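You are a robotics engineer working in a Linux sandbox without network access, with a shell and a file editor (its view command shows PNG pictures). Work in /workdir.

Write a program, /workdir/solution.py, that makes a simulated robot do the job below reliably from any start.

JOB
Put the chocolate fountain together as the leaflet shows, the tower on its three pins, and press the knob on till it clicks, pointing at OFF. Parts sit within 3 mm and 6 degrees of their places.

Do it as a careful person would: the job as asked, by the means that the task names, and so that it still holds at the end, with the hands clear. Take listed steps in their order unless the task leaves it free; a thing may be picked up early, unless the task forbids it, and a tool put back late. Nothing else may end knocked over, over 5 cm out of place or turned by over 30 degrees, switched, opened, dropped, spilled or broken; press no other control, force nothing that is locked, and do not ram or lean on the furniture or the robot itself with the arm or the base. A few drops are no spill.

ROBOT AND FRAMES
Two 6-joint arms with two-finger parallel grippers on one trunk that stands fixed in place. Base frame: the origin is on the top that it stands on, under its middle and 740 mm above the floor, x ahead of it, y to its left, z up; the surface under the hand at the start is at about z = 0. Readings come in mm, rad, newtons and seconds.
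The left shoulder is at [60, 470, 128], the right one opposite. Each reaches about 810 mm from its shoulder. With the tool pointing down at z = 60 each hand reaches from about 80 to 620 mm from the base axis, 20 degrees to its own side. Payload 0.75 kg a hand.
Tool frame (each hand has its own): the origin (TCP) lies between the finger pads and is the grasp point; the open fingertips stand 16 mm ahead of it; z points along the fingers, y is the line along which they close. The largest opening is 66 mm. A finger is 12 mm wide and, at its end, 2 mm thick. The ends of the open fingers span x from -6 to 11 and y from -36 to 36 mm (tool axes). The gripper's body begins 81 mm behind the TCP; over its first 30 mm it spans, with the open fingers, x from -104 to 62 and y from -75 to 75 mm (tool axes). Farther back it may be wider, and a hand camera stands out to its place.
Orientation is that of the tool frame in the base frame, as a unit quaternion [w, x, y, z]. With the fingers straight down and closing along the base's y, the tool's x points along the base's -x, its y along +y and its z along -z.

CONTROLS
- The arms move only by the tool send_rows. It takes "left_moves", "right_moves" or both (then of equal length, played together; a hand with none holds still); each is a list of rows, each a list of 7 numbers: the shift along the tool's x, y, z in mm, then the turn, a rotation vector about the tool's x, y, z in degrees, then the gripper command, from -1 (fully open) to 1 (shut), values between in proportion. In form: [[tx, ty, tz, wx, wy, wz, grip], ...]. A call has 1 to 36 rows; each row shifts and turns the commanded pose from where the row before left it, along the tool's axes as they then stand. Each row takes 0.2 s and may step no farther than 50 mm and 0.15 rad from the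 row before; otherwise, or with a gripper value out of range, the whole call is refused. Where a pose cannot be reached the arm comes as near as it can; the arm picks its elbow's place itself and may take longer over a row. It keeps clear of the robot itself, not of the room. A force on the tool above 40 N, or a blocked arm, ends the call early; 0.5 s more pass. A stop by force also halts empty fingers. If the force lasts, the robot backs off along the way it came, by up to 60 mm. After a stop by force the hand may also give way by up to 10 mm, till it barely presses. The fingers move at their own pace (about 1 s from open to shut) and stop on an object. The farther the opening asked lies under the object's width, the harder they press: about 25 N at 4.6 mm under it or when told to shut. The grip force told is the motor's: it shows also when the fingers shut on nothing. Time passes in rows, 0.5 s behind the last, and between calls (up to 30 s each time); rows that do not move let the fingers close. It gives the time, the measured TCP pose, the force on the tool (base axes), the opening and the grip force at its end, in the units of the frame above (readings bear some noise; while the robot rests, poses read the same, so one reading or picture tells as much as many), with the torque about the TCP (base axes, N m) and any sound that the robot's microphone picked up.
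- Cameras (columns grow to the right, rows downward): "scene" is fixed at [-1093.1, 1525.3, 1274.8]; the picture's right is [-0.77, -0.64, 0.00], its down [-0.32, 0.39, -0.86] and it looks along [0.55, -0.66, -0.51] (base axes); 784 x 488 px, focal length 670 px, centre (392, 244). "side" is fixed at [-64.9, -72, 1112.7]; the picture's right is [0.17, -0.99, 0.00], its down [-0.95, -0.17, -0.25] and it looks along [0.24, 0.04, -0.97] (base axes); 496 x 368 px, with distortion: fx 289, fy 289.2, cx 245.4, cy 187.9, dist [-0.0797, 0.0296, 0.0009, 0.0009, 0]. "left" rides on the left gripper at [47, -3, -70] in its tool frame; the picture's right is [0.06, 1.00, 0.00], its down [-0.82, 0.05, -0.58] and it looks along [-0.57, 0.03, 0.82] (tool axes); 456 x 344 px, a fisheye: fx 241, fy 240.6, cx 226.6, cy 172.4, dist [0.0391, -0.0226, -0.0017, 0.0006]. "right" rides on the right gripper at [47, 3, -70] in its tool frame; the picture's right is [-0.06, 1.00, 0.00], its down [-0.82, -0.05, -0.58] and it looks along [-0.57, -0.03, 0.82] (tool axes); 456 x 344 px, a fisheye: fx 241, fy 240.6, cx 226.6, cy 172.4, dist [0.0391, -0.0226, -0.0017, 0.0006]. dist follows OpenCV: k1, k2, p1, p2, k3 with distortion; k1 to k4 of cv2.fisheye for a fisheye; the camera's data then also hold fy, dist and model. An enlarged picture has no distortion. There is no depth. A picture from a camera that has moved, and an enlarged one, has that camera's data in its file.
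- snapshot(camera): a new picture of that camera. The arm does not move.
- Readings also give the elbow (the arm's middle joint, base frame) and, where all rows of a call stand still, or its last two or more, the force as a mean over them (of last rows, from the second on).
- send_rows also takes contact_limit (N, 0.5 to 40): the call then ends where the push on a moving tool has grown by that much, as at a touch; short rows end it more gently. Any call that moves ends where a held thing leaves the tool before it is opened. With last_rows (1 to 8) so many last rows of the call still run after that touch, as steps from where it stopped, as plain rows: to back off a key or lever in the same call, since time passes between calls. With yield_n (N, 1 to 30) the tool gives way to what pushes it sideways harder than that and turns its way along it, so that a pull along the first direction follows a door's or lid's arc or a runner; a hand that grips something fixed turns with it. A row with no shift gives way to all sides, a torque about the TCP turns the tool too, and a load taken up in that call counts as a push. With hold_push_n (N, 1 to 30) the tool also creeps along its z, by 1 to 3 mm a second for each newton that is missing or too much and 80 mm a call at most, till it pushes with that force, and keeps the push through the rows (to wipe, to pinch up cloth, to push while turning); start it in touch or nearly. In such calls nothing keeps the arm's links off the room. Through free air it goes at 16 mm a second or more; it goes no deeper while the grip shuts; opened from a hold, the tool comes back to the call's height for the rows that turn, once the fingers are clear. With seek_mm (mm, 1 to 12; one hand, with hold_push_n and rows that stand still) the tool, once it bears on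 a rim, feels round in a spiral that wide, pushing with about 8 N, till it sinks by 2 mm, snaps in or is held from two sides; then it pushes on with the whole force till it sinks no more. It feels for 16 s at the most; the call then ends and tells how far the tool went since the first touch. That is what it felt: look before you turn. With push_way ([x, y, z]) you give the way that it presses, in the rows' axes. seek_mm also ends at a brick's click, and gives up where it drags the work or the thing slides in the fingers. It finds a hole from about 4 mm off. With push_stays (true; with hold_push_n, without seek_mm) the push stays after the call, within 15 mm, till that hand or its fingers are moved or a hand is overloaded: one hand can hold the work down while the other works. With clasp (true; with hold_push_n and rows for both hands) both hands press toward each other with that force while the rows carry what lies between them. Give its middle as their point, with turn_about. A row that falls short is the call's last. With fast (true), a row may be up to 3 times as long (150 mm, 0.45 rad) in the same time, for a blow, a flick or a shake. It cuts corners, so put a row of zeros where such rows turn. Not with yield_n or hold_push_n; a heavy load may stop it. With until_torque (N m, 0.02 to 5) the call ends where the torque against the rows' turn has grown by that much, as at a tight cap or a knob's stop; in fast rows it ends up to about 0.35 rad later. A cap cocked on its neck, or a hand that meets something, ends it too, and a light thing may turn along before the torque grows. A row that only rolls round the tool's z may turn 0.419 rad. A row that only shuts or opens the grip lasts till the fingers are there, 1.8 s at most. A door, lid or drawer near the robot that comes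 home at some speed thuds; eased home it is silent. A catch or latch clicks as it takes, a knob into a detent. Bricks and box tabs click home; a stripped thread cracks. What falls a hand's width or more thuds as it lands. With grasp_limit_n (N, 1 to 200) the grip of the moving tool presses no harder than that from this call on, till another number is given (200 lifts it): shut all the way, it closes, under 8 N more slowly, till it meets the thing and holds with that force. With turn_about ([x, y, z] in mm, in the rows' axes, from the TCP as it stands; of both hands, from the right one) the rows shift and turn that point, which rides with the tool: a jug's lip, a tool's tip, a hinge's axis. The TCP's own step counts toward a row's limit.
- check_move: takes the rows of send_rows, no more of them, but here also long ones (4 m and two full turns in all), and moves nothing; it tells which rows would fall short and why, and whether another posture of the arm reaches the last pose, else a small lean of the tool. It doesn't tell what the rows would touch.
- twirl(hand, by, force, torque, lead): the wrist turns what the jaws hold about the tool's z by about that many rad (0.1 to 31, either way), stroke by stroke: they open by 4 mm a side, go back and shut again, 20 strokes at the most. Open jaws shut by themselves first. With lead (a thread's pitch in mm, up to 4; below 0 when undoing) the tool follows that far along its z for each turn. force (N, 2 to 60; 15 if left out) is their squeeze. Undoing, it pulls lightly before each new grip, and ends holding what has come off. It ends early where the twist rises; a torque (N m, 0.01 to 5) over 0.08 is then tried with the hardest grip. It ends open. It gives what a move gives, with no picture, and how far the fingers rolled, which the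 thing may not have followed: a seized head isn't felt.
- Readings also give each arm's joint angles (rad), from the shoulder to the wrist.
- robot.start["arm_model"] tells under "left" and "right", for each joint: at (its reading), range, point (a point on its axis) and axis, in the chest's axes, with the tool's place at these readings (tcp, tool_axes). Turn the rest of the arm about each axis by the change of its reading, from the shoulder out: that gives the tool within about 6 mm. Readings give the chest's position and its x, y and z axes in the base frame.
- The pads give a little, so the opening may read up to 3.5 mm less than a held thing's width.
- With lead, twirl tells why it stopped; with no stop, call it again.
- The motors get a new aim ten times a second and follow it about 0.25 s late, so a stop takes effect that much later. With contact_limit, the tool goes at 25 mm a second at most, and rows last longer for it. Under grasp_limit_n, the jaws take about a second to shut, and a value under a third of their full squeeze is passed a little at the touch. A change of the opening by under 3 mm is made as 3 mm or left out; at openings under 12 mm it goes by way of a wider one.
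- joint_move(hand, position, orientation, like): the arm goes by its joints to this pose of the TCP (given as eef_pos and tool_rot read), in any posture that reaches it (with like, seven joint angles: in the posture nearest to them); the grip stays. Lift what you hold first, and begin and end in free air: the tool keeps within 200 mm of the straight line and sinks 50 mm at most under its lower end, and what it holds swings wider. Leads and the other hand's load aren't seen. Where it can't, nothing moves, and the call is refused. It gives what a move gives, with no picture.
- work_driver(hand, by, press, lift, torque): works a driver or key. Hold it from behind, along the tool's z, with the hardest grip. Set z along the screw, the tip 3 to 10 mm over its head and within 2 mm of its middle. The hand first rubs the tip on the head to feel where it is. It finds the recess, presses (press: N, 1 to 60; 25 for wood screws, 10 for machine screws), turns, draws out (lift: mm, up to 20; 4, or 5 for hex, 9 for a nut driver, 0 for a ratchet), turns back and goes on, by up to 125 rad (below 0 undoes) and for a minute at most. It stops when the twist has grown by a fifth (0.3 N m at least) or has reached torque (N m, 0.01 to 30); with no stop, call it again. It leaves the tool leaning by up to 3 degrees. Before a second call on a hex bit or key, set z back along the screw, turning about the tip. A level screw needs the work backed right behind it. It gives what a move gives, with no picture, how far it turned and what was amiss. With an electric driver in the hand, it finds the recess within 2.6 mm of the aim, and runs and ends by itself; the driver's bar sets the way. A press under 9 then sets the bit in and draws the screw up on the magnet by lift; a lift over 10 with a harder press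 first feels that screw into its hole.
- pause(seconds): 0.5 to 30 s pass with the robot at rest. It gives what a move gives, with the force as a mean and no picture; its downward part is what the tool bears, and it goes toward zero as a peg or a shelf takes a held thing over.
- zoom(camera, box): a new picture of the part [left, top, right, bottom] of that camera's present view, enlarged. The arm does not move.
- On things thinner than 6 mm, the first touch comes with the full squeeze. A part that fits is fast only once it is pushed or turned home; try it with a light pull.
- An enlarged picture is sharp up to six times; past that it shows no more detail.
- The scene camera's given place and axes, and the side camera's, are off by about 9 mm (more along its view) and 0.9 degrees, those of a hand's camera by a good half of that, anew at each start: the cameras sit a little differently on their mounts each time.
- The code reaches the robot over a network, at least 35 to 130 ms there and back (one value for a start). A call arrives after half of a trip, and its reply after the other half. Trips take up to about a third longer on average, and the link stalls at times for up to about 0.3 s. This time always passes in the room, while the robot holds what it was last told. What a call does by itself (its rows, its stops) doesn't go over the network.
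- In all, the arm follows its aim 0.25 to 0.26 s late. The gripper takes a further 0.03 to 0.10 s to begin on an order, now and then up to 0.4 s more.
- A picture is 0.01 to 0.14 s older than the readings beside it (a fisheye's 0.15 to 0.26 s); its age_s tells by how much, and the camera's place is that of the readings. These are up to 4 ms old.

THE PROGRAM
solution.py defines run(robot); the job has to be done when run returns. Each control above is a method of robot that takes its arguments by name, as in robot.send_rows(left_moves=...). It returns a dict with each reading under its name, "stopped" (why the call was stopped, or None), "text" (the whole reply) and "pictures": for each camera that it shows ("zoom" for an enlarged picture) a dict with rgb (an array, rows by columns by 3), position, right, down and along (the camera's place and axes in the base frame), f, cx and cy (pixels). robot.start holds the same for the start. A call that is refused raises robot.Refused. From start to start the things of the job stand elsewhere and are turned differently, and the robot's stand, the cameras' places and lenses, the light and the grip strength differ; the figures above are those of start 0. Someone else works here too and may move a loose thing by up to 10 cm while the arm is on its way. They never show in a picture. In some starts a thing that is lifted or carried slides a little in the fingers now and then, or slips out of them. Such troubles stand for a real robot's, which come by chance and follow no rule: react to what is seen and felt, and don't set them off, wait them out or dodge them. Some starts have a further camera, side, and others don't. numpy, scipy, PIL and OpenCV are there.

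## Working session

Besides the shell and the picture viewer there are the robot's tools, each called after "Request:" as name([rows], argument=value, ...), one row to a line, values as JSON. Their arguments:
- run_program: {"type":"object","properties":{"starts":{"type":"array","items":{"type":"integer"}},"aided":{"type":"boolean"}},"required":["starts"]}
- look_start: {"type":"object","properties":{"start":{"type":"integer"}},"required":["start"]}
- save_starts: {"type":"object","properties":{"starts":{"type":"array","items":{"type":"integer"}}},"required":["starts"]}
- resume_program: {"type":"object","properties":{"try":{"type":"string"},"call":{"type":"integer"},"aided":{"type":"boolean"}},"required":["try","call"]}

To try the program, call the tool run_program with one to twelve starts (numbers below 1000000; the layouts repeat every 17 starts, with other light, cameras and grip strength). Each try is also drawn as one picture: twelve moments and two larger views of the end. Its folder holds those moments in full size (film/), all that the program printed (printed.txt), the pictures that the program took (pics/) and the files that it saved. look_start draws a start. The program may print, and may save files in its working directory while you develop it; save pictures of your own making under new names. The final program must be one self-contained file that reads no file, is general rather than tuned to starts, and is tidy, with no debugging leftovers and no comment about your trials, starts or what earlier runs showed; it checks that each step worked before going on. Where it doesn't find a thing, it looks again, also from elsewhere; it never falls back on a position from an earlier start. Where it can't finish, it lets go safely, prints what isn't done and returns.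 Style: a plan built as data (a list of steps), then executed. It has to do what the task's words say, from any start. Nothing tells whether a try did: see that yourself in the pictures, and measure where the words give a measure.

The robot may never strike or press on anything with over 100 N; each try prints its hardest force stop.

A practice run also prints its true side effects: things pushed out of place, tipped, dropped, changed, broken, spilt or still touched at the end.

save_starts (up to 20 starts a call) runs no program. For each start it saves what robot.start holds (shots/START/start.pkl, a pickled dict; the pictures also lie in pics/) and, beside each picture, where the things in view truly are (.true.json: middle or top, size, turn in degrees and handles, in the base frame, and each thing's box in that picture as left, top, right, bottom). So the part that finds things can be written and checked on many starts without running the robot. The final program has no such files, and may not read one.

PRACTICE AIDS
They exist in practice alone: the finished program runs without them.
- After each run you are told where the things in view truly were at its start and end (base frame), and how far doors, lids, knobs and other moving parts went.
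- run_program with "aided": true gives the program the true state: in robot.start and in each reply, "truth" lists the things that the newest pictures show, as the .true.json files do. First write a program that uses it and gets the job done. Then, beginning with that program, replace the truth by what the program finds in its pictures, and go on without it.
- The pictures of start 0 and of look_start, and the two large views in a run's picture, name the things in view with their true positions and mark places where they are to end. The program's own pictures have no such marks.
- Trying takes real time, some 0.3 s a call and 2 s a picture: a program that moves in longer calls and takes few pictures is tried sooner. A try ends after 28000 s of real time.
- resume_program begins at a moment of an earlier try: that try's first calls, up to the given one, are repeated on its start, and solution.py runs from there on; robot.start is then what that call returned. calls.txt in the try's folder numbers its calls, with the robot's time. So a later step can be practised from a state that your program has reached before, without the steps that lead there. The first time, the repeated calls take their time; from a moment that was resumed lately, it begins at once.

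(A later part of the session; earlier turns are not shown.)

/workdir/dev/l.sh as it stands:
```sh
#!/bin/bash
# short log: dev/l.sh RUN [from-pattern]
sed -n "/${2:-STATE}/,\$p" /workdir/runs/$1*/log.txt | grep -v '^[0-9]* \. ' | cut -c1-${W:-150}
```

```bash
cd /workdir && W=330 dev/l.sh 020 "at gate 37" | grep -v "own view\|^ \|False 0.00"
```

```text
182 at gate 37.90 [ 0.11 -0.05 41.49 -0.3  -0.02  0.28]
183 past gate [-0.49 -0.33 33.42 -0.02  0.05  0.01] [3.6, -1.2, 1.0]
185 both views [-0.53 -0.28 33.18 -0.03 -0.    0.04]
186 down [ 0.3   0.31 -0.08 -0.08 -0.15  0.01] [0.8, 0.8, -0.8] None
188 both views [ 0.26  0.35  0.4  -0.13 -0.17 -0.02]
192 measure large tier right True 0.71 273 13.30 [ 0.71  0.65 -1.51  1.89 -1.98 -0.  ] #33
192 both views [-0.11  0.26  0.53 -0.26  0.2  -0.19]
192 RESULT large tier [-0.11  0.26  0.53 -0.26  0.2  -0.19]
192 STATE 4 t 376.20 cpu 5.19
196 move left 0.93 [ 0.   -0.57 -0.82] [ 0.15 -0.56 -0.82]
204 before grip [ 0.12  0.22  0.14 -0.02  0.19  0.08]
205 gap 43.20 45.00 33.20
207 in hand [ 0.09  0.7  -0.34 -0.11  0.17  0.06] 43.20
212 both views [-0.78  1.88 99.96  0.1  -0.12 -0.09]
215 both views [ 0.44  0.37 71.45  0.02 -0.12 -0.09]
217 at gate 65.70 [-0.07  0.46 68.48  0.04  0.03 -0.1 ]
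218 past gate [ 0.2   0.12 59.82  0.03 -0.05  0.25] [4.3, -3.5, 1.5]
219 measure tower left False 0.65 18 0.00 [-0.02 -0.    0.03 -0.   -0.01  0.  ] #48
220 both views [-0.02  0.22 59.89  0.12  0.02  0.25]
223 both views [-0.06 -0.23 36.63  0.03  0.06  0.25]
223 at gate 34 [-0.06 -0.23 36.63  0.03  0.06  0.25]
224 past gate [ 0.86  0.01 29.09  0.1  -0.07 -0.21] [6.0, -2.7, 2.0]
226 both views [ 0.98 -0.21 29.17  0.01 -0.12 -0.21]
227 down [-0.49 -0.85  0.37 -0.01 -0.01 -0.15] [0.0, -1.5, -1.2] None
229 both views [-0.42 -0.69  0.49  0.09 -0.17 -0.15]
233 both views [-0.26 -0.39  0.27 -0.03 -0.33 -0.14]
233 RESULT middle tier [-0.26 -0.39  0.27 -0.03 -0.33 -0.14]
233 STATE 5 t 454.00 cpu 9.28
236 move left 2.53 [ 0.19 -0.68 -0.71] [ 0.18 -0.69 -0.7 ]
248 before grip [ 1.39  0.54  0.44  0.03 -0.14  0.23]
249 gap 37.40 39.00 33.10
251 in hand [ 0.2  -0.52  0.59  0.56  0.24 -0.44] 37.40
255 measure tower left False 0.80 18 0.00 [-0.09  0.13 -0.14 -0.01 -0.02 -0.  ] #73
256 both views [ 1.46  2.05 63.29 -0.28 -0.04  0.27]
259 both views [ 0.24  1.89 37.1   0.46 -0.2   0.1 ]
263 at gate 31.70 [ 1.03  0.56 35.29 -0.1  -0.32 -0.13]
264 past gate [ 0.4   0.06 25.61  0.15 -0.09 -0.16] [2.1, -2.3, -0.5]
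266 both views [ 0.46  0.12 25.64  0.2  -0.05 -0.17]
267 down [ 1.73 -0.98  0.66 -0.17 -0.13  0.41] [2.0, 0.1, 1.2] None
269 both views [ 1.12 -0.55  0.6   0.49  0.16  0.42]
273 both views [ 0.16  0.2   0.47  0.38 -0.41  0.26]
273 RESULT small tier [ 0.16  0.2   0.47  0.38 -0.41  0.26]
273 STATE 6 t 538.10 cpu 12.59
276 move left 2.38 [ 0.38 -0.66 -0.64] [ 0.38 -0.67 -0.64]
288 before grip [ 0.2  -0.59  0.84  0.05 -0.06  0.06]
289 gap 55.10 58.00 32.80
291 in hand [ 0.35 -0.29  2.56 -0.22  0.09  0.01] 55.10
297 both views [-0.3   1.49 24.08 -0.08  0.05  0.1 ]
299 measure tower left False 0.91 9 0.10 [-0.03  0.08  0.09 -0.04 -0.03 -0.  ] #102
300 both views [-2.47  0.53 15.64  0.14  0.35 -0.47]
304 at gate 12 [ 0.85 -0.42 15.4  -0.2  -0.15  0.03]
305 past gate [ 0.47 -1.14  6.55 -0.03  0.    0.01] [3.1, -3.2, 0.1]
307 measure tower right False 0.79 9 0.00 [ 0.01  0.09  0.02 -0.03  0.01  0.  ] #107
307 both views [-0.28 -0.22  6.34  1.26  0.79  0.03]
308 down [ 0.42  0.15  0.66 -0.06 -0.39  0.11] [2.6, -2.3, 0.8] None
310 measure tower right False 0.56 12 0.10 [ 0.02 -0.08  0.17  0.03  0.    0.  ] #111
310 both views [ 0.2   0.49  0.75  0.23 -0.09  0.12]
314 measure tower right False 0.30 7 0.10 [-0.09  0.   -0.06 -0.   -0.05 -0.  ] #115
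314 both views [ 0.51  0.52 -0.22  1.09 -0.92  0.02]
314 RESULT crown [ 0.51  0.52 -0.22  1.09 -0.92  0.02]
314 STATE 7 t 620.90 cpu 16.21
318 measure knob left False 0.48 185 1.60 [ 0.6   0.43 -0.02 -0.39 -0.38  0.02] #117
318 turn knob [0.12 0.15 0.26 0.25 0.24 0.34 0.89 0.9  0.88 0.28 0.2  0.18 0.13 0.14 0.17 0.17 0.21 0.18 0.12 0.09 0.14 0.16 0.32 0.04 0.04 0.06 0.06 0.06 0.11 0.06 0.05 0.12 0.08 0.21 0.2  0.17] 30 #118
318 move left 4.75 [ 0.12  0.32 -0.94] [ 0.34  0.   -0.94]
322 measure knob left False 0.47 238 1.70 [-1.49 -0.69 -0.37 -0.03 -0.04  0.55] #120
324 measure knob left False 0.49 237 3.90 [-0.12 -0.58 -1.81 -0.42 -0.14 -0.6 ] #121
327 before grip [-0.6   0.18 -1.14 -0.04  0.21 -0.8 ]
328 gap 28.10 28.60 32.50
330 in hand [ 0.47  0.55 -1.74  0.66 -0.75 -1.17] 28.10
334 measure knob right False 0.50 112 2.90 [-1.27  0.9   0.19 -0.2   0.49  0.06] #127
334 both views [-0.66  0.9  21.07  0.11 -0.05 -0.08]
337 both views [-0.7   0.32 15.3  -0.12  0.25  0.05]
340 at gate 11.60 [-0.01 -0.02 14.71 -0.   -0.09  0.2 ]
341 past gate [ 0.83  0.45 10.54  0.12 -0.01  0.26] [-2.3, 5.1, 8.0]
343 both views [ 0.88  0.49 10.9  -0.22  0.18  0.29]
344 REPLY send_rows {'stopped': 'stopped in row 5 (left hand): it sank and bears again, or is held from two sides; the commanded pose is now the measured one', 'the left tool went since the first touch': [-0.6, 0.3, -9.9], 'stopped in row 5 (left hand)': 'it sank and bears again, or is held from two sides; the commanded pose is 
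344 sought [ 0.76  0.15  0.59 -1.31 -1.49  0.32] 687.40
345 measure knob left False 0.47 87 0.80 [-0.08  0.06 -0.1  -0.29  0.55  0.1 ] #136
346 measure knob right False 0.43 104 4.20 [-1.3  -0.84  0.32 -0.34  0.44  0.04] #139
346 both views [ 1.02  0.01  0.82 -1.27 -1.52  0.33]
347 regained [ 1.01  0.    1.01 -1.27 -1.52  0.32]
348 down [ 1.15 -0.08  1.63 -0.05 -0.39  0.19] [-1.5, 3.6, 2.2] None
350 measure knob right False 0.44 104 4.40 [-1.43 -0.83  0.08 -0.26  0.15  0.02] #143
350 both views [ 1.01  0.1   1.45 -0.24  0.01  0.22]
354 both views [-0.44 -0.52  1.63 -2.21  0.21 -0.89]
354 RESULT knob [-0.44 -0.52  1.63 -2.21  0.21 -0.89]
354 STATE 8 t 696.70 cpu 20.71
```

```bash
cd /workdir && ls && wc -l src/*.py dev/*.py
```

```text
build.py
dev
pics
runs
shots
solution.py
src
start0
v
   108 src/a_geometry.py
   171 src/b_shapes.py
    94 src/c_parts.py
   204 src/d_pictures.py
    72 src/e_arm.py
   112 src/f_world.py
   144 src/g_motion.py
   102 src/h_planning.py
   139 src/i_spotting.py
   155 src/j_eyes.py
    85 src/k_grasps.py
    17 src/m_plan.py
   148 src/n_worker.py
   102 dev/calib.py
    36 dev/common.py
     5 dev/f.py
    41 dev/kin.py
    22 dev/mock.py
     0 dev/over.py
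    16 dev/p1.py
    60 dev/rig.py
    56 dev/run.py
    14 dev/sheet.py
    14 dev/t1.py
    23 dev/t10.py
    18 dev/t11.py
     8 dev/t12.py
    16 dev/t13.py
    18 dev/t14.py
    19 dev/t15.py
    17 dev/t16.py
     8 dev/t17.py
    10 dev/t18.py
    26 dev/t2.py
    23 dev/t3.py
    38 dev/t4.py
    36 dev/t5.py
    15 dev/t6.py
    41 dev/t7.py
    10 dev/t8.py
    22 dev/t9.py
  2265 total
```

```bash
cd /workdir && cat src/a_geometry.py src/b_shapes.py src/c_parts.py
```

```text
from collections import namedtuple
from itertools import product

import cv2
import numpy as np
from scipy.linalg import block_diag
from scipy.spatial import ConvexHull
from scipy.spatial.distance import cdist
from scipy.spatial.transform import Rotation

# ----------------------------------------------------------------------------------------------
# Poses: 4 x 4 matrices, millimetres and radians
# ----------------------------------------------------------------------------------------------

UP = np.array([0.0, 0.0, 1.0])
norm = np.linalg.norm
inv = np.linalg.inv
rad = np.radians


def rot(vector):
    return cv2.Rodrigues(np.asarray(vector, float).reshape(3))[0]


def rotvec(matrix):
    return Rotation.from_matrix(matrix[:3, :3]).as_rotvec()


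def rot_x(a):
    c, s = np.cos(a), np.sin(a)
    return np.array([[1, 0, 0], [0, c, -s], [0, s, c]])


def rot_y(a):
    c, s = np.cos(a), np.sin(a)
    return np.array([[c, 0, s], [0, 1, 0], [-s, 0, c]])


def rot_z(a):
    c, s = np.cos(a), np.sin(a)
    return np.array([[c, -s, 0], [s, c, 0], [0, 0, 1]])


def frame(position=(0, 0, 0), axes=np.eye(3)):
    pose = np.eye(4)
    pose[:3, :3] = axes
    pose[:3, 3] = position
    return pose


def upright(position, yaw=0.0):
    return frame(position, rot_z(yaw))


def nudge(six):
    """The pose of a shift and a rotation vector."""
    return frame(six[:3], rot(six[3:]))


def six_of(pose):
    return np.concatenate([pose[:3, 3], rotvec(pose)])


def adjoint(pose):
    """Carries a small shift and turn from a pose's own frame into the outer one."""
    axes = pose[:3, :3]
    return np.block([[axes, np.cross(pose[:3, 3], axes.T).T], [np.zeros((3, 3)), axes]])


def spread_of(shift, turn):
    """A covariance from standard deviations in mm and degrees, one or three of each."""
    return np.diag(np.concatenate([np.ones(3) * shift, np.ones(3) * rad(turn)]) ** 2)


def apply(pose, points):
    return np.asarray(points, float) @ pose[:3, :3].T + pose[:3, 3]


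def shifted(pose, shift):
    return frame(pose[:3, 3] + shift, pose[:3, :3])


def unit(v):
    return v / (norm(v, axis=-1, keepdims=True) + 1e-12)


def wrap(angle, period=2 * np.pi):
    return (angle + period / 2) % period - period / 2


def heading(v):
    return np.arctan2(v[1], v[0])


def yaw_of(pose):
    return np.arctan2(pose[1, 0] - pose[0, 1], pose[0, 0] + pose[1, 1])


def lean_of(pose):
    return np.arccos(np.clip(pose[2, 2], -1, 1))


def polar(radius, angle, z=0.0):
    return np.array([radius * np.cos(angle), radius * np.sin(angle), z])


def around(count):
    return np.arange(count) * 2 * np.pi / count
# ----------------------------------------------------------------------------------------------
# Shapes: each tells its edges as seen from an eye, and which points it hides from that eye
# ----------------------------------------------------------------------------------------------


class Turned:
    """A solid of revolution. The profile runs counter-clockwise through (radius, height, sharp)."""

    def __init__(self, profile, at=(0, 0, 0)):
        self.at = np.array(at, float)
        self.a = np.array(profile, float)[:, :2]
        self.sharp = np.array(profile)[:, 2]
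        self.b = np.roll(self.a, -1, axis=0)
        self.length = norm(self.b - self.a, axis=1)
        self.along = (self.b - self.a) / self.length[:, None]
        self.out = np.column_stack([self.along[:, 1], -self.along[:, 0]])

    def edges(self, eye, step):
        """Points, their tangents and outward directions."""
        eye = eye - self.at
        reach, bearing = np.hypot(eye[0], eye[1]) + 1e-9, heading(eye)
        found = []
        for i, (r, z) in enumerate(self.a):
            before, after = self.out[i - 1], self.out[i]
            if r > 0 and self.sharp[i] >= 0:
                phi = np.linspace(0, 2 * np.pi, max(12, int(2 * np.pi * r / step)), endpoint=False)
                view = np.column_stack([reach * np.cos(phi - bearing) - r, np.full(len(phi), eye[2] - z)])
                front = [view @ n > 0 for n in (before, after)]
                phi = phi[front[0] | front[1] if self.sharp[i] else front[0] ^ front[1]]
                found.append((np.tile([r, z], (len(phi), 1)), phi, None, unit(before + after)))
            if after[0] > 0.05 and self.sharp[i] >= 0:
                cosine = (r - after[1] * (eye[2] - z) / after[0]) / reach
                count = int(self.length[i] / step + 0.5)
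                if abs(cosine) < 1 and count:
                    rz = self.a[i] + np.outer((np.arange(count) + 0.5) / count, self.b[i] - self.a[i])
                    for side in (-1, 1):
                        found.append((rz, np.full(count, bearing + side * np.arccos(cosine)), self.along[i], after))
        points, tangents, outward = [], [], []
        for rz, phi, along, out in found:
            radial = np.column_stack([np.cos(phi), np.sin(phi), 0 * phi])
            points.append(self.at + radial * rz[:, :1] + UP * rz[:, 1:])
            tangents.append(np.cross(UP, radial) if along is None else radial * along[0] + UP * along[1])
            outward.append(radial * out[0] + UP * out[1])
        return np.vstack(points), np.vstack(tangents), np.vstack(outward)

    def hides(self, eye, points):
        p = points - self.at
        d = unit(eye - points)
        far = norm(eye - points, axis=1)[:, None]
        nr, nz = self.out.T
        level = (self.out * self.a).sum(1)
        rest = level - nz * p[:, 2:]
        qa = nr ** 2 * (d[:, :2] ** 2).sum(1)[:, None] - (nz * d[:, 2:]) ** 2
        qb = nr ** 2 * (d[:, :2] * p[:, :2]).sum(1)[:, None] + rest * nz * d[:, 2:]
        qc = nr ** 2 * (p[:, :2] ** 2).sum(1)[:, None] - rest ** 2
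        root = np.sqrt(np.maximum(qb ** 2 - qa * qc, 0))
        qa = np.where(np.abs(qa) < 1e-12, 1e-12, qa)
        hidden = np.zeros(len(points), bool)
        for t in ((-qb - root) / qa, (-qb + root) / qa):
            r = np.hypot(p[:, :1] + t * d[:, :1], p[:, 1:2] + t * d[:, 1:2]) - self.a[:, 0]
            z = p[:, 2:] + t * d[:, 2:] - self.a[:, 1]
            s = r * self.along[:, 0] + z * self.along[:, 1]
            hidden |= ((t > 0.3) & (t < far) & (np.abs(r * nr + z * nz) < 1e-3) & (s >= 0) & (s <= self.length)).any(1)
        return hidden


class Block:
    """The convex hull of some corners; unless it is drawn, it only hides things."""

    def __init__(self, corners, drawn=True):
        self.corners = np.array(corners, float)
        hull = ConvexHull(self.corners)
        self.planes = np.unique(hull.equations.round(5), axis=0)
        self.middle = (self.corners.min(0) + self.corners.max(0)) / 2
        self.radius = norm(self.corners - self.middle, axis=1).max()
        self.lines = []
        for face, (simplex, neighbours) in enumerate(zip(hull.simplices, hull.neighbors)):
            for k, other in enumerate(neighbours):
                normals = hull.equations[[face, other], :3]
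                if drawn and other > face and normals[0] @ normals[1] < 0.999:
                    self.lines.append((*self.corners[np.delete(simplex, k)], normals))

    def edges(self, eye, step):
        found = [np.zeros((0, 9))]
        for a, b, normals in self.lines:
            front = normals @ (eye - a) > 0
            count = int(norm(b - a) / step + 0.5)
            if count and (front.any() if normals[0] @ normals[1] < 0.8 else front[0] != front[1]):
                points = a + np.outer((np.arange(count) + 0.5) / count, b - a)
                found.append(np.hstack([points, np.tile([*unit(b - a), *unit(normals.sum(0))], (count, 1))]))
        return np.hsplit(np.vstack(found), 3)

    def hides(self, eye, points):
        start = points @ self.planes[:, :3].T + self.planes[:, 3]
        rate = (self.planes[:, :3] @ eye + self.planes[:, 3]) - start
        t = -start / np.where(np.abs(rate) < 1e-9, 1e-9, rate)
        enter = np.where(rate < 0, t, 0).max(1).clip(0, None)
        leave = np.where(rate >= 0, t, 1).min(1).clip(None, 1)
        return leave - enter > 1e-3

    def distance(self, points):
        """At least how far the points lie outside."""
        distance = norm(points - self.middle, axis=1) - self.radius
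        near = distance < 100
        distance[near] = np.maximum(distance[near], (points[near] @ self.planes[:, :3].T + self.planes[:, 3]).max(1))
        return distance


class Line:
    """An edge along some points that belongs to no solid; seen only from the side it faces."""

    def __init__(self, points, faces=UP):
        self.points, self.faces = np.array(points, float), np.array(faces, float)

    def edges(self, eye, step):
        run = np.concatenate([[0], np.cumsum(norm(np.diff(self.points, axis=0), axis=1))])
        count = max(int(run[-1] / step), min(8, len(run)))
        at = (np.arange(count) + 0.5) / count * run[-1]
        k = np.searchsorted(run, at) - 1
        tangents = unit(self.points[k + 1] - self.points[k])
        points = self.points[k] + tangents * (at - run[k])[:, None]
        seen = (eye - points) @ self.faces >= 0
        return points[seen], tangents[seen], np.tile(self.faces, (seen.sum(), 1))

    def hides(self, eye, points):
        return np.zeros(len(points), bool)


class Flight:
    """The auger's thin screw blade, told by its upper outer edge."""

    def __init__(self, radius, pitch, turns, top, end_angle):
        self.radius, self.pitch, self.top, self.end_angle = radius, pitch, top, end_angle
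        self.bottom = top - turns * pitch
        rim = np.array([polar(radius, end_angle + (z - top) / pitch * 2 * np.pi, z)
                        for z in np.linspace(self.bottom, top, 36 * turns)])
        self.line = Line(np.vstack([rim, polar(0.45 * radius, end_angle, top)]), UP * 0)

    def edges(self, eye, step):
        points, tangents, _ = self.line.edges(eye, step)
        outward = unit(points * [1, 1, 0])
        far_side = (unit(eye - points) * outward).sum(1) < 0
        lower = np.where(far_side == (eye[2] > points[:, 2]), 0, 1.2)
        return points - np.outer(lower, UP), tangents, 4 * outward

    def hides(self, eye, points):
        d = unit(eye - points)
        slant = (d[:, :2] ** 2).sum(1) + 1e-6
        middle = -(points[:, :2] * d[:, :2]).sum(1) / slant
        half = np.sqrt(np.maximum(middle ** 2 - ((points[:, :2] ** 2).sum(1) - self.radius ** 2) / slant, 0))
        t = middle[:, None] + half[:, None] * np.linspace(-1, 1, 16)
        p = points[:, None] + t[:, :, None] * d[:, None]
        turns = (p[..., 2] - self.top) / self.pitch - (np.unwrap(np.arctan2(p[..., 1], p[..., 0])) - self.end_angle) / (2 * np.pi)
        inside = (t > 2) & (p[..., 2] > self.bottom) & (p[..., 2] < self.top)
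        return ((np.diff(np.floor(turns)) != 0) & inside[:, 1:] & inside[:, :-1]).any(1)


def circle(radius, centre, count=24):
    return np.array([polar(radius, a) for a in np.linspace(0, 2 * np.pi, count + 1)]) + centre


def box(x, y, z):
    return np.array([(a, b, c) for a in x for b in y for c in z], float)


def rounded(x, y, radius, z):
    """The closed outline of a rectangle with round corners."""
    corners = [(x[1] - radius, y[1] - radius), (x[0] + radius, y[1] - radius),
               (x[0] + radius, y[0] + radius), (x[1] - radius, y[0] + radius)]
    points = [polar(radius, (k + i / 4) * np.pi / 2) + (*c, z) for k, c in enumerate(corners) for i in range(5)]
    return np.array(points + points[:1])
# ----------------------------------------------------------------------------------------------
# The fountain's parts and the hand. A part's origin lies on its axis, at its foot.
# ----------------------------------------------------------------------------------------------

THIRDS = rad([0, 120, 240])
PIN_CIRCLE = 30.8
SHAFT = np.array([-112.3, 0.0, 0.0])


def tier(skirt, collar, height):
    neck = height - 11.7
    dome = [(skirt + (collar - skirt) * s, neck * s + 6 * s * (1 - s), 0) for s in (0.25, 0.5, 0.75)]
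    return [Turned([(skirt - 4, 0, -1), (skirt, 0, 1), *dome, (collar, neck, 1), (collar, height, 1),
                    (collar - 3.7, height, 1), (collar - 3.7, neck - 2, 1)])]


def slab(x, y, radius, bottom, top):
    return Block(np.vstack([rounded(x, y, radius, z) for z in (bottom, top - 0.5)]))


SHAPES = {
    "base": [
        Turned([(0, 4.7, 0), (69.7, 4.7, 0), (71.3, 9, 0), (72.1, 18, 0), (68.9, 33, 0), (64.6, 48, 0), (62.7, 56.4, 0),
                (60.7, 58.4, 0), (54.3, 58.4, -1), (54.3, 61.4, 1), (11.9, 61.4, 1), (11.9, 69.7, 1), (9.9, 71.8, 0),
                (0, 71.8, 0)]),
        Block(np.vstack([box((-4.55, 4.55), (-4.55, 4.55), (71.8, 88.5)), box((-3.6, 3.6), (-3.6, 3.6), (90,))])),
        slab((-145.8, -40), (-37.6, 37.6), 11.5, 5, 29.2),
        Turned([(0, 29.2, 0), (2.95, 29.2, 0), (2.95, 40.6, 1), (1.95, 41.6, 0), (0, 41.6, 0)], SHAFT)],
    "basin": [
        Turned([(13, 0, 0), (53.4, 0, 1), (86, 34, 1), (81, 34, 1), (53.3, 4.3, 1), (13, 4.3, 1)]),
        *(Turned([(0, 4.3, 0), (5.2, 4.3, 1), (5.2, 12, 1), (2.9, 12, 0), (2.9, 22.9, 0), (1.1, 26, 0), (0, 26, 0)],
                 polar(PIN_CIRCLE, a)) for a in THIRDS)],
    "auger": [
        Turned([(0, 0, 0), (10.9, 0, 1), (10.9, 21.5, 1), (4.45, 21.5, 0), (4.45, 156, 0), (2, 160, 0), (0, 160, 0)]),
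        Flight(11, 20.77, 6, 147.3, rad(-90))],
    "tower": [
        Turned([(12.4, 0, 1), (40, 0, 1), (40, 4, 1), (24.45, 4, 0), (24.45, 62.4, 1), (21.45, 62.4, 0), (21.45, 100.3, 1),
                (18.45, 100.3, 0), (18.45, 134.3, 1), (15.35, 134.3, 0), (15.35, 166, 1), (12.4, 166, 1)]),
        *(Line(circle(3.6, polar(PIN_CIRCLE, a, 4))) for a in THIRDS)],
    "large tier": tier(62, 25.5, 38),
    "middle tier": tier(50, 22.5, 34),
    "small tier": tier(39, 19.5, 30),
    "crown": [
        Turned([(16, 0, 0), (19.5, 0, 1), (19.5, 14, 0), (29, 28, 1), (27.1, 28, 1), (11.9, 15.2, 1), (11.9, 12, -1),
                (16, 12, -1)])],
    "knob": [
        Turned([(0, 0, 0), (14.5, 0, 1), (14.1, 17, 1), (0, 17, 0)]),
        Line([(-12.8, 1.25, 17), (-1.6, 1.25, 17), (-1.6, -1.25, 17), (-12.8, -1.25, 17), (-12.8, 1.25, 17)])],
}

STAND_HEIGHT = 12.0
STAND = slab((-35, 35), (-35, 35), 8.2, -STAND_HEIGHT, 0.4)     # in the frame of the auger on it
BOARD = np.array([(x, y, z) for x, z in ((0, 0), (134, 265)) for y in (-210, 210)], float)
SHAPES["leaflet"] = [Block(np.vstack([BOARD, BOARD + (1, 0, 0)]))]


def drum(*rings):
    return Block([polar(radius * 1.02, a, z) for radius, z in rings for a in around(16)], drawn=False)


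BULKS = {   # convex wrappings, for keeping clear
    "base": [drum((72, 0), (72, 20), (62, 61)), drum((12, 61), (12, 72), (6, 90)),
             Block(box((-146, -40), (-38, 38), (0, 29.2)), drawn=False)],
    "basin": [drum((53.4, 0), (70, 17), (86, 34))],
    "stand": [drum((45, 0), (45, 12))],
    "auger": [drum(*((11, z) for z in range(0, 151, 25)), (2, 160))],
    "tower": [drum((40, 0), (40, 4)), drum((24.5, 4), (24.5, 33), (24.5, 62), (21.5, 100), (18.5, 134), (15.4, 166))],
    "large tier": [drum((62, 0), (46, 15), (25.5, 27)), drum((25.5, 27), (25.5, 38))],
    "middle tier": [drum((50, 0), (38, 13), (22.5, 23)), drum((22.5, 23), (22.5, 34))],
    "small tier": [drum((39, 0), (30, 11), (19.5, 19)), drum((19.5, 19), (19.5, 30))],
    "crown": [drum((19.5, 0), (29, 28))],
    "knob": [drum((14.5, 0), (14.5, 17))],
    "leaflet": [Block(np.vstack([BOARD, box((193,), (-210, 210), (0, 265))]), drawn=False)],
}
ROBOT_BULKS = [(frame(), drum((60, 0), (60, 110), (35, 250))), (frame((-50, 0, 250)), drum((45, 0), (45, 900)))]
ARM_FOOT = [drum((110, -128), (110, -105)), drum((70, -105), (70, 0))]

TIP = np.array([4.8, 0.0, 16.0])    # between the fingers' ends, in the tool's frame


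HAND_SHAPE = [Block(box((-25, 25), (-78, 78), (-125, -76)), drawn=False), Block(box((-40, 66), (-25, 25), (-240, -66)), drawn=False)]


def finger_shape(gap):
    """The fingers in the tool's frame: their wedges are drawn, their roots only hide things."""
    solids = []
    for side in (1, -1):
        def at(*offsets):
            return [side * (gap / 2 + offset) for offset in offsets]
        solids += [
            Block(np.vstack([box((-0.2, 9.8), at(-0.2, 0.8), (16,)), box((-15.6, 17.6), at(4, 20.1), (-26,))])),
            Block(np.vstack([box((-16, 18.3), at(3, 20.5), (-24,)), box((-29, 22), at(4, 24), (-45, -75))]), drawn=False),
            Block(np.vstack([box((18,), at(4, 22), (-32, -75)), box((31,), at(5, 25), (-44, -59))]), drawn=False)]
    return solids
```

```bash
cd /workdir && cat src/d_pictures.py src/e_arm.py src/f_world.py
```

```text
# ----------------------------------------------------------------------------------------------
# Pictures, and fitting a shape's edges to them
# ----------------------------------------------------------------------------------------------


class Picture:
    """One picture with its lens. Points are given in the camera's frame."""

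    def __init__(self, data):
        self.rgb = np.ascontiguousarray(data["rgb"])
        self.size = np.array(self.rgb.shape[1::-1])
        self.f = np.array([data["f"], data.get("fy", data["f"])])
        self.centre = np.array([data["cx"], data["cy"]]) - PIXEL_CENTRE
        self.bend = data["dist"] if data.get("model") == "fisheye" else None
        self.levels = {}

    def project(self, points):
        points = np.atleast_2d(points)
        if self.bend is None:
            return points[:, :2] / np.maximum(points[:, 2:], 1e-3) * self.f + self.centre
        r = norm(points[:, :2], axis=1) + 1e-9
        angle = np.arctan2(r, points[:, 2]).clip(0, 1.5)
        bent = angle * np.polyval([*self.bend[::-1], 1], angle ** 2)
        return points[:, :2] * (bent / r)[:, None] * self.f + self.centre

    def rays(self, pixels):
        xy = (np.atleast_2d(pixels) - self.centre) / self.f
        if self.bend is None:
            return unit(np.column_stack([xy, np.ones(len(xy))]))
        bent = norm(xy, axis=1) + 1e-9
        angle = bent
        for _ in range(5):
            angle = bent / np.polyval([*self.bend[::-1], 1], angle ** 2)
        return np.column_stack([xy * (np.sin(angle) / bent)[:, None], np.cos(angle)])

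    def holds(self, pixels, margin=3):
        inside = ((pixels >= margin) & (pixels <= self.size - 1 - margin)).all(1)
        return inside if self.bend is None else inside & (norm((pixels - self.centre) / self.f, axis=1) < 1.05)

    def slopes(self, level):
        """The colour slopes at 1 / 2**level of the size, with their direction as a doubled angle."""
        if level not in self.levels:
            image = np.sqrt(self.rgb.astype(np.float32) + 4)
            for _ in range(level):
                image = cv2.pyrDown(image)
            image = cv2.GaussianBlur(image, (0, 0), 0.9 if level == 0 else 0.5)
            gx, gy = (cv2.Sobel(image, cv2.CV_32F, *order, scale=0.125) for order in ((1, 0), (0, 1)))
            self.levels[level] = np.dstack([(gx * gx - gy * gy).sum(2), (2 * gx * gy).sum(2)])
        return self.levels[level]

    def edge_profiles(self, level, pixels, normals, reach):
        """How much of an edge there is at each step along the normals."""
        steps = np.arange(-reach, reach + 1)[None, :, None]
        line = pixels[:, None] / 2 ** level + steps * normals[:, None]
        tangents = normals[:, None, ::-1] * [-1, 1]
        slopes = sum(cv2.remap(self.slopes(level), (line + k * tangents).astype(np.float32), None, cv2.INTER_LINEAR)
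                     for k in (-1.5, 0, 1.5)) / 3
        doubled = np.column_stack([normals[:, 0] ** 2 - normals[:, 1] ** 2, 2 * normals[:, 0] * normals[:, 1]])
        return np.sqrt(np.maximum((slopes * doubled[:, None]).sum(2), 0))


PIXEL_CENTRE = 0.5
EDGE_HALF = 0.12    # the slope at which an edge counts by half


def clearness(slope):
    return slope ** 2 / (slope ** 2 + EDGE_HALF ** 2)


def hidden(shape, pose, points):
    """Which points of the camera's frame a shape at this pose hides from the camera."""
    back = inv(pose)
    local = apply(back, points)
    return np.any([solid.hides(back[:3, 3], local) for solid in shape], axis=0)


class Outline:
    """The edges of a shape that one picture should show, with the shape at a pose in the camera's frame."""

    def __init__(self, picture, shape, pose, others, spacing=5):
        self.picture = picture
        eye = inv(pose)[:3, 3]
        step = np.clip(spacing * norm(eye) / picture.f[0], 0.8, 8)
        points, tangents, outward = (np.vstack(a) for a in zip(*(solid.edges(eye, step) for solid in shape)))
        seen = apply(pose, points)
        keep = (seen[:, 2] > 15) & picture.holds(picture.project(seen))
        points, tangents, lifted = points[keep], tangents[keep], apply(pose, points + 0.12 * outward)[keep]
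        keep = np.ones(len(points), bool)
        for other, other_pose in [(shape, pose), *others]:
            keep[keep] = ~hidden(other, other_pose, lifted[keep])
        self.points, self.tangents = points[keep], tangents[keep]

    def pixels(self, pose):
        return self.picture.project(apply(pose, self.points))

    def normals(self, pose):
        along = unit(self.picture.project(apply(pose, self.points + 0.05 * self.tangents)) - self.pixels(pose))
        return along[:, ::-1] * [-1, 1]

    def rates(self, pose):
        """How the pixels move with each of the pose's six freedoms."""
        pixels = self.pixels(pose)
        return np.dstack([(self.pixels(pose @ nudge(1e-4 * e)) - pixels) / 1e-4 for e in np.eye(6)])

    def find_edges(self, pose, level, reach):
        """Offsets (pixels) and weights of the edges that cross each point's normal."""
        profile = self.picture.edge_profiles(level, self.pixels(pose), self.normals(pose), reach + 1)
        before, here, after = profile[:, :-2], profile[:, 1:-1], profile[:, 2:]
        peak = (here > before) & (here >= after)
        fine = 0.5 * (before - after) / np.minimum(before - 2 * here + after, -1e-9)
        return (np.arange(-reach, reach + 1) + np.where(peak, fine, 0)) * 2 ** level, peak * clearness(here)

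    def shifts(self, pose, level, reach, count):
        """The shifts across the picture, up to some pixels, at which the outline meets most edges."""
        slopes = self.picture.slopes(level)
        reach = int(reach / 2 ** level) + 1
        pad = reach + 2
        pixels = np.round(self.pixels(pose) / 2 ** level).astype(int) + pad
        normals = self.normals(pose)
        bins = np.round(np.arctan2(normals[:, 1], normals[:, 0]) / np.pi * 12).astype(int) % 12
        score = np.zeros((2 * reach + 1,) * 2, np.float32)
        for b in np.unique(bins):
            doubled = np.float32([np.cos(b * np.pi / 6), np.sin(b * np.pi / 6)])
            across = np.maximum(slopes @ doubled - 0.5 * norm(slopes, axis=2), 0)
            answer = np.pad(across / (across + 2 * EDGE_HALF ** 2), pad, constant_values=0.1)
            for u, v in pixels[bins == b]:
                score += answer[v - reach:v + reach + 1, u - reach:u + reach + 1]
        v, u = np.nonzero(score >= cv2.dilate(score, np.ones((5, 5))))
        best = np.argsort(-score[v, u])[:count]
        best = best[score[v, u][best] >= 0.75 * score.max()]
        return (np.column_stack([u, v])[best] - reach) * 2.0 ** level


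class Fit:
    """A shape's pose in the camera's frame, drawn from a guess with a spread onto the edges of pictures."""

    def __init__(self, pictures, shape, guess, spread, others=(), pose=None):
        self.pictures, self.shape, self.others = pictures, shape, others
        self.guess, self.prior = guess, inv(spread + np.diag([1e-4] * 3 + [1e-8] * 3))
        self.pose = guess if pose is None else pose
        self.information = np.zeros((6, 6))
        self.pull = np.zeros(6)
        self.match, self.count = 0.0, 0

    def outlines(self, spacing=5):
        outlines = [Outline(picture, self.shape, self.pose, self.others, spacing) for picture in self.pictures]
        return [outline for outline in outlines if len(outline.points) >= 6]

    def settle(self, widths):
        """Draws the outline to edges within ever smaller widths (pixels)."""
        for width in widths:
            level = int(np.clip(np.log2(width / 1.5), 0, 3))
            terms = []
            for outline in self.outlines(5 if level == 0 else 8):
                rates = np.einsum("nik,ni->nk", outline.rates(self.pose), outline.normals(self.pose))
                offsets, weights = outline.find_edges(self.pose, level, int(3 * width / 2 ** level) + 2)
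                terms.append((rates, offsets, weights))
            if not terms:
                self.match, self.count = 0.0, 0
                return self
            rates, offsets, weights = (np.vstack(a) for a in zip(*terms))
            strayed = six_of(inv(self.guess) @ self.pose)
            change = np.zeros(6)
            for _ in range(6):
                near = weights * np.exp(-0.5 * ((offsets - (rates @ change)[:, None]) / width) ** 2)
                total = near.sum(1)
                aim = (near * offsets).sum(1) / (total + 1e-9)
                trust = total / (total + 0.25) / (2 * width) ** 2
                self.information = rates.T @ (rates * trust[:, None])
                pull = rates.T @ (trust * aim)
                change = np.linalg.solve(self.information + self.prior, pull - self.prior @ strayed)
            self.pull = pull - self.information @ change
            self.pose = self.pose @ nudge(change)
            self.match, self.count = near.max(1).mean(), len(near)
        return self

    def surprise(self):
        strayed = six_of(inv(self.guess) @ self.pose)
        return strayed @ self.prior @ strayed


def fit_shape(pictures, shape, guess, spread, others=(), tries=3):
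    """The best fit near a guess: shifts across the first picture are searched, the rest is drawn in."""
    best = Fit(pictures, shape, guess, spread, others)
    outline = Outline(pictures[0], shape, guess, others, 6)
    if len(outline.points) < 6:
        return best
    rates = outline.rates(guess)
    shift_rate = rates.mean(0)
    shift_spread = shift_rate @ spread @ shift_rate.T + np.eye(2)
    gain = spread @ shift_rate.T @ inv(shift_spread)
    rest = spread - gain @ shift_rate @ spread
    across = np.einsum("nik,ni->nk", rates, outline.normals(guess))
    blur = np.sqrt(np.einsum("nk,kl,nl->n", across, rest, across).mean())
    extent = outline.pixels(guess).std(0).max()
    level = int(np.clip(np.log2(min(max(blur, 1), extent / 8) + 1e-3), 0, 3))
    reach = min(3 * np.sqrt(np.linalg.eigvalsh(shift_spread)[-1]) + 2, 200)
    widths = [w for w in (12, 8, 5, 3.3, 2.2) if w <= max(1.5 * 2 ** level, min(blur, extent / 8), 2.2)] + [1.5, 1.1]
    fits = []
    for shift in outline.shifts(guess, level, reach, tries):
        pose = guess @ nudge(gain @ shift)
        missing = outline.pixels(guess).mean(0) + shift - outline.pixels(pose).mean(0)
        fits.append(Fit(pictures, shape, guess, spread, others, pose @ nudge(gain @ missing)).settle(widths))
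    return max(fits, key=lambda fit: fit.match - 0.002 * fit.surprise()).settle([1.1])
# ----------------------------------------------------------------------------------------------
# An arm's links, in a frame at its shoulder
# ----------------------------------------------------------------------------------------------

SIDES = ("left", "right")
OTHER = {"left": "right", "right": "left"}
UPPER_ARM, FOREARM, HAND = np.array([60.0, 0.0, 300.0]), 299.7, 199.7
JOINTS_LOW = np.array([-1.31, -1.2, 0.45, -2.7, 0.2, -2.9])     # clear of stops, body and singular postures
JOINTS_HIGH = np.array([1.31, 1.17, 2.7, 2.7, 2.13, 2.9])
JOINT_LEVERS = np.array([450.0, 450.0, 400.0, 150.0, 200.0, 60.0])
FULLY_OPEN = 65.9


def links(joints):
    """The joints' axes, a point on each, and the tool's pose."""
    waist = rot_z(joints[0])
    elbow = waist @ rot_y(joints[1]) @ UPPER_ARM
    forearm = waist @ rot_y(joints[1] + joints[2] - np.pi / 2)
    wrist = elbow + FOREARM * forearm[:, 0]
    bent = forearm @ rot_x(joints[3]) @ rot_y(joints[4])
    tool = bent @ rot_x(joints[5]) @ rot_y(np.pi / 2)
    axes = np.array([UP, waist[:, 1], waist[:, 1], forearm[:, 0], bent[:, 1], bent[:, 0]])
    points = np.array([0 * UP, 0 * UP, elbow, wrist, wrist, wrist])
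    return axes, points, frame(wrist + HAND * tool[:, 2], tool)


def solve_joints(tool):
    """The joints for a tool pose, elbow up and wrist bent forward; out of reach the arm is straight."""
    wrist = tool[:3, 3] - HAND * tool[:3, 2]
    upper = norm(UPPER_ARM)
    far = np.clip(norm(wrist), 50, upper + FOREARM - 1e-6)
    rise = np.arctan2(wrist[2], np.hypot(wrist[0], wrist[1]))
    waist = heading(wrist)
    shoulder = np.arctan2(UPPER_ARM[2], UPPER_ARM[0]) - rise - np.arccos((upper ** 2 + far ** 2 - FOREARM ** 2) / (2 * upper * far))
    pitch = np.arccos((FOREARM ** 2 + far ** 2 - upper ** 2) / (2 * FOREARM * far)) - rise
    w = (rot_z(waist) @ rot_y(pitch)).T @ tool[:3, :3] @ rot_y(-np.pi / 2)
    return np.array([waist, shoulder, pitch - shoulder + np.pi / 2,
                     np.arctan2(w[1, 0], -w[2, 0]), np.arccos(np.clip(w[0, 0], -1, 1)), np.arctan2(w[0, 1], w[0, 2])])


def strain(joints):
    """How awkward a posture is; infinite beyond the joints' limits."""
    room = np.minimum(joints - JOINTS_LOW, JOINTS_HIGH - joints)
    return np.inf if room.min() < 0 else (np.exp(-room / 0.15).sum() + 0.1 * joints[3] ** 2 + 0.05 * joints[5] ** 2)


def pointing(azimuth, tilt):
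    """Tool axes with the fingers leaning from straight down toward an azimuth, and closing level."""
    return rot_z(azimuth) @ rot_y(np.pi - tilt)


def finger_balls(gap):
    """Small balls (x, y, z, radius) along the fingers' edges, in the tool's frame."""
    depths = [15, 6, -4, -15, -26, -38, -50, -63, -76]
    sections = [np.interp(depths, [-76, -45, -26, 16], edge) for edge in
                ([-28, -28, -15, 0.8], [22, 30, 17, 8.8], [5, 5, 5, 0.8], [23, 23, 19, 0.8])]
    return np.array([(x, side * (gap / 2 + y), z, 1.0) for z, x0, x1, y0, y1 in zip(depths, *sections)
                     for x in (x0, x1) for y in (y0, y1) for side in (-1, 1)])


HAND_BALLS = np.array([*((0, y, -100, 23) for y in range(-57, 58, 19)), (48, 0, -82, 20), (30, 0, -98, 20),
                       (-45, 0, -118, 26), (-80, -12, -128, 30), (-80, 12, -128, 30),
                       (0, 0, -135, 40), (0, 0, -168, 38), (0, 0, -200, 42)], float)


def arm_balls(shoulder, joints, tool_balls):
    """Balls that hold the arm, followed by those that ride with its tool, in the base frame."""
    _, points, tool = links(joints)
    elbow, wrist = points[2], points[3]
    centres = np.vstack([np.outer([0.3, 0.55, 0.8, 1], elbow), elbow + np.outer(np.arange(1, 6) / 6, wrist - elbow),
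                         apply(tool, tool_balls[:, :3])])
    return np.column_stack([apply(shoulder, centres), np.concatenate([[50, 40, 45, 55, 50, 45, 38, 38, 38], tool_balls[:, 3]])])
# ----------------------------------------------------------------------------------------------
# What is known of the world: a tree of poses with one Kalman filter over all their errors
# ----------------------------------------------------------------------------------------------

JOINT_ERRORS = np.diag(rad([0.8, 0.6, 0.7, 2.0, 1.2, 2.2]) ** 2)
FOOT_ERROR = spread_of(2.5, 0.25)
MOUNT_ERROR = spread_of(4.5, 0.5)
WOBBLE = spread_of(0.6, 0.15)       # what no calibration explains; it changes as the joints move
WOBBLE_RANGE = 0.6
FIT_ERROR = spread_of(0.1, 0.1)
DEPTH_ERROR = 0.004                 # of the distance: sizes are known no better


class World:
    """Each name has a pose in its parent's frame (None is the base frame) and six errors in its own."""

    def __init__(self):
        self.parent, self.local, self.slot = {}, {}, {}
        self.spread = np.zeros((0, 0))
        self.joints, self.joint_errors = {}, {}
        self.surveyed = False

    def add_arm(self, side, shoulder, joints, mount):
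        self.joints[side], self.joint_errors[side] = joints, np.zeros(6)
        self.put(side + " shoulder", None, frame(shoulder), FOOT_ERROR)
        self.put(side + " joints", side + " shoulder", np.eye(4), JOINT_ERRORS)
        self.put(side, side + " joints", np.eye(4), WOBBLE)
        self.put(side + " camera", side, mount, MOUNT_ERROR)

    def put(self, name, parent, local, spread):
        """Sets a pose anew, forgetting all that was known of it."""
        if name not in self.slot:
            self.slot[name] = slice(len(self.spread), len(self.spread) + 6)
            self.spread = block_diag(self.spread, spread)
        slot = self.slot[name]
        self.spread[slot], self.spread[:, slot] = 0, 0
        self.spread[slot, slot] = spread
        self.parent[name], self.local[name] = parent, local

    def loosen(self, name, spread):
        self.spread[self.slot[name], self.slot[name]] += spread

    def turn(self, name, yaw):
        """Turns a thing's frame about its own axis; what is known of that axis stays."""
        change = np.eye(len(self.spread))
        change[self.slot[name], self.slot[name]] = adjoint(upright(0 * UP, -yaw))
        self.spread = change @ self.spread @ change.T
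        self.local[name] = self.local[name] @ upright(0 * UP, yaw)

    def trace(self, name):
        """A pose in the base frame, and how it moves with each of the errors."""
        if name is None:
            return np.eye(4), np.zeros((6, len(self.spread)))
        pose, rates = self.trace(self.parent[name])
        if name.endswith(" joints"):
            side = name.split()[0]
            axes, points, tool = links(self.joints[side] + self.joint_errors[side])
            rates[:, self.slot[name]] = adjoint(pose) @ np.hstack([np.cross(points, axes), axes]).T
            return pose @ tool, rates
        pose = pose @ self.local[name]
        rates[:, self.slot[name]] = adjoint(pose)
        return pose, rates

    def relate(self, name, seen_from):
        (pose, rates), (origin, origin_rates) = self.trace(name), self.trace(seen_from)
        return inv(origin) @ pose, adjoint(inv(pose)) @ (rates - origin_rates)

    def pose(self, name, seen_from=None):
        return self.relate(name, seen_from)[0]

    def doubt(self, name, seen_from=None):
        rates = self.relate(name, seen_from)[1]
        return rates @ self.spread @ rates.T

    def hang(self, name, parent):
        """From now on the thing moves with another parent."""
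        local, rates = self.relate(name, parent)
        change = np.eye(len(self.spread))
        change[self.slot[name]] = rates
        self.spread = change @ self.spread @ change.T
        self.parent[name], self.local[name] = parent, local

    def move_arm(self, side, joints):
        kept = np.exp(-norm(joints - self.joints[side]) / WOBBLE_RANGE)
        slot = self.slot[side]
        self.spread[slot] *= kept
        self.spread[:, slot] *= kept
        self.loosen(side, (1 - kept ** 2) * WOBBLE)
        self.local[side] = nudge(kept * six_of(self.local[side]))
        self.joints[side] = joints

    def learn(self, name, seen_from, pose, information, pull=np.zeros(6)):
        """Takes in a measured pose with its information matrix and the pull that was left on it."""
        expected, rates = self.relate(name, seen_from)
        shared = self.spread @ rates.T
        depth = np.pad(DEPTH_ERROR * inv(pose)[:3, 3], (0, 3))
        gain = shared @ inv(information @ (rates @ shared + FIT_ERROR + np.outer(depth, depth)) + np.eye(6))
        change = gain @ (information @ six_of(inv(expected) @ pose) + pull)
        self.spread -= gain @ information @ shared.T
        self.spread = (self.spread + self.spread.T) / 2
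        for each, slot in self.slot.items():
            if each.endswith(" joints"):
                self.joint_errors[each.split()[0]] += change[slot]
            else:
                self.local[each] = self.local[each] @ nudge(change[slot])

    def joints_for(self, side, tool):
        """The joint readings at which the tool truly has this pose."""
        return solve_joints(inv(self.local[side + " shoulder"]) @ tool @ inv(self.local[side])) - self.joint_errors[side]

    def balls(self, side, joints, tool_balls):
        return arm_balls(self.local[side + " shoulder"], joints + self.joint_errors[side], tool_balls)
```

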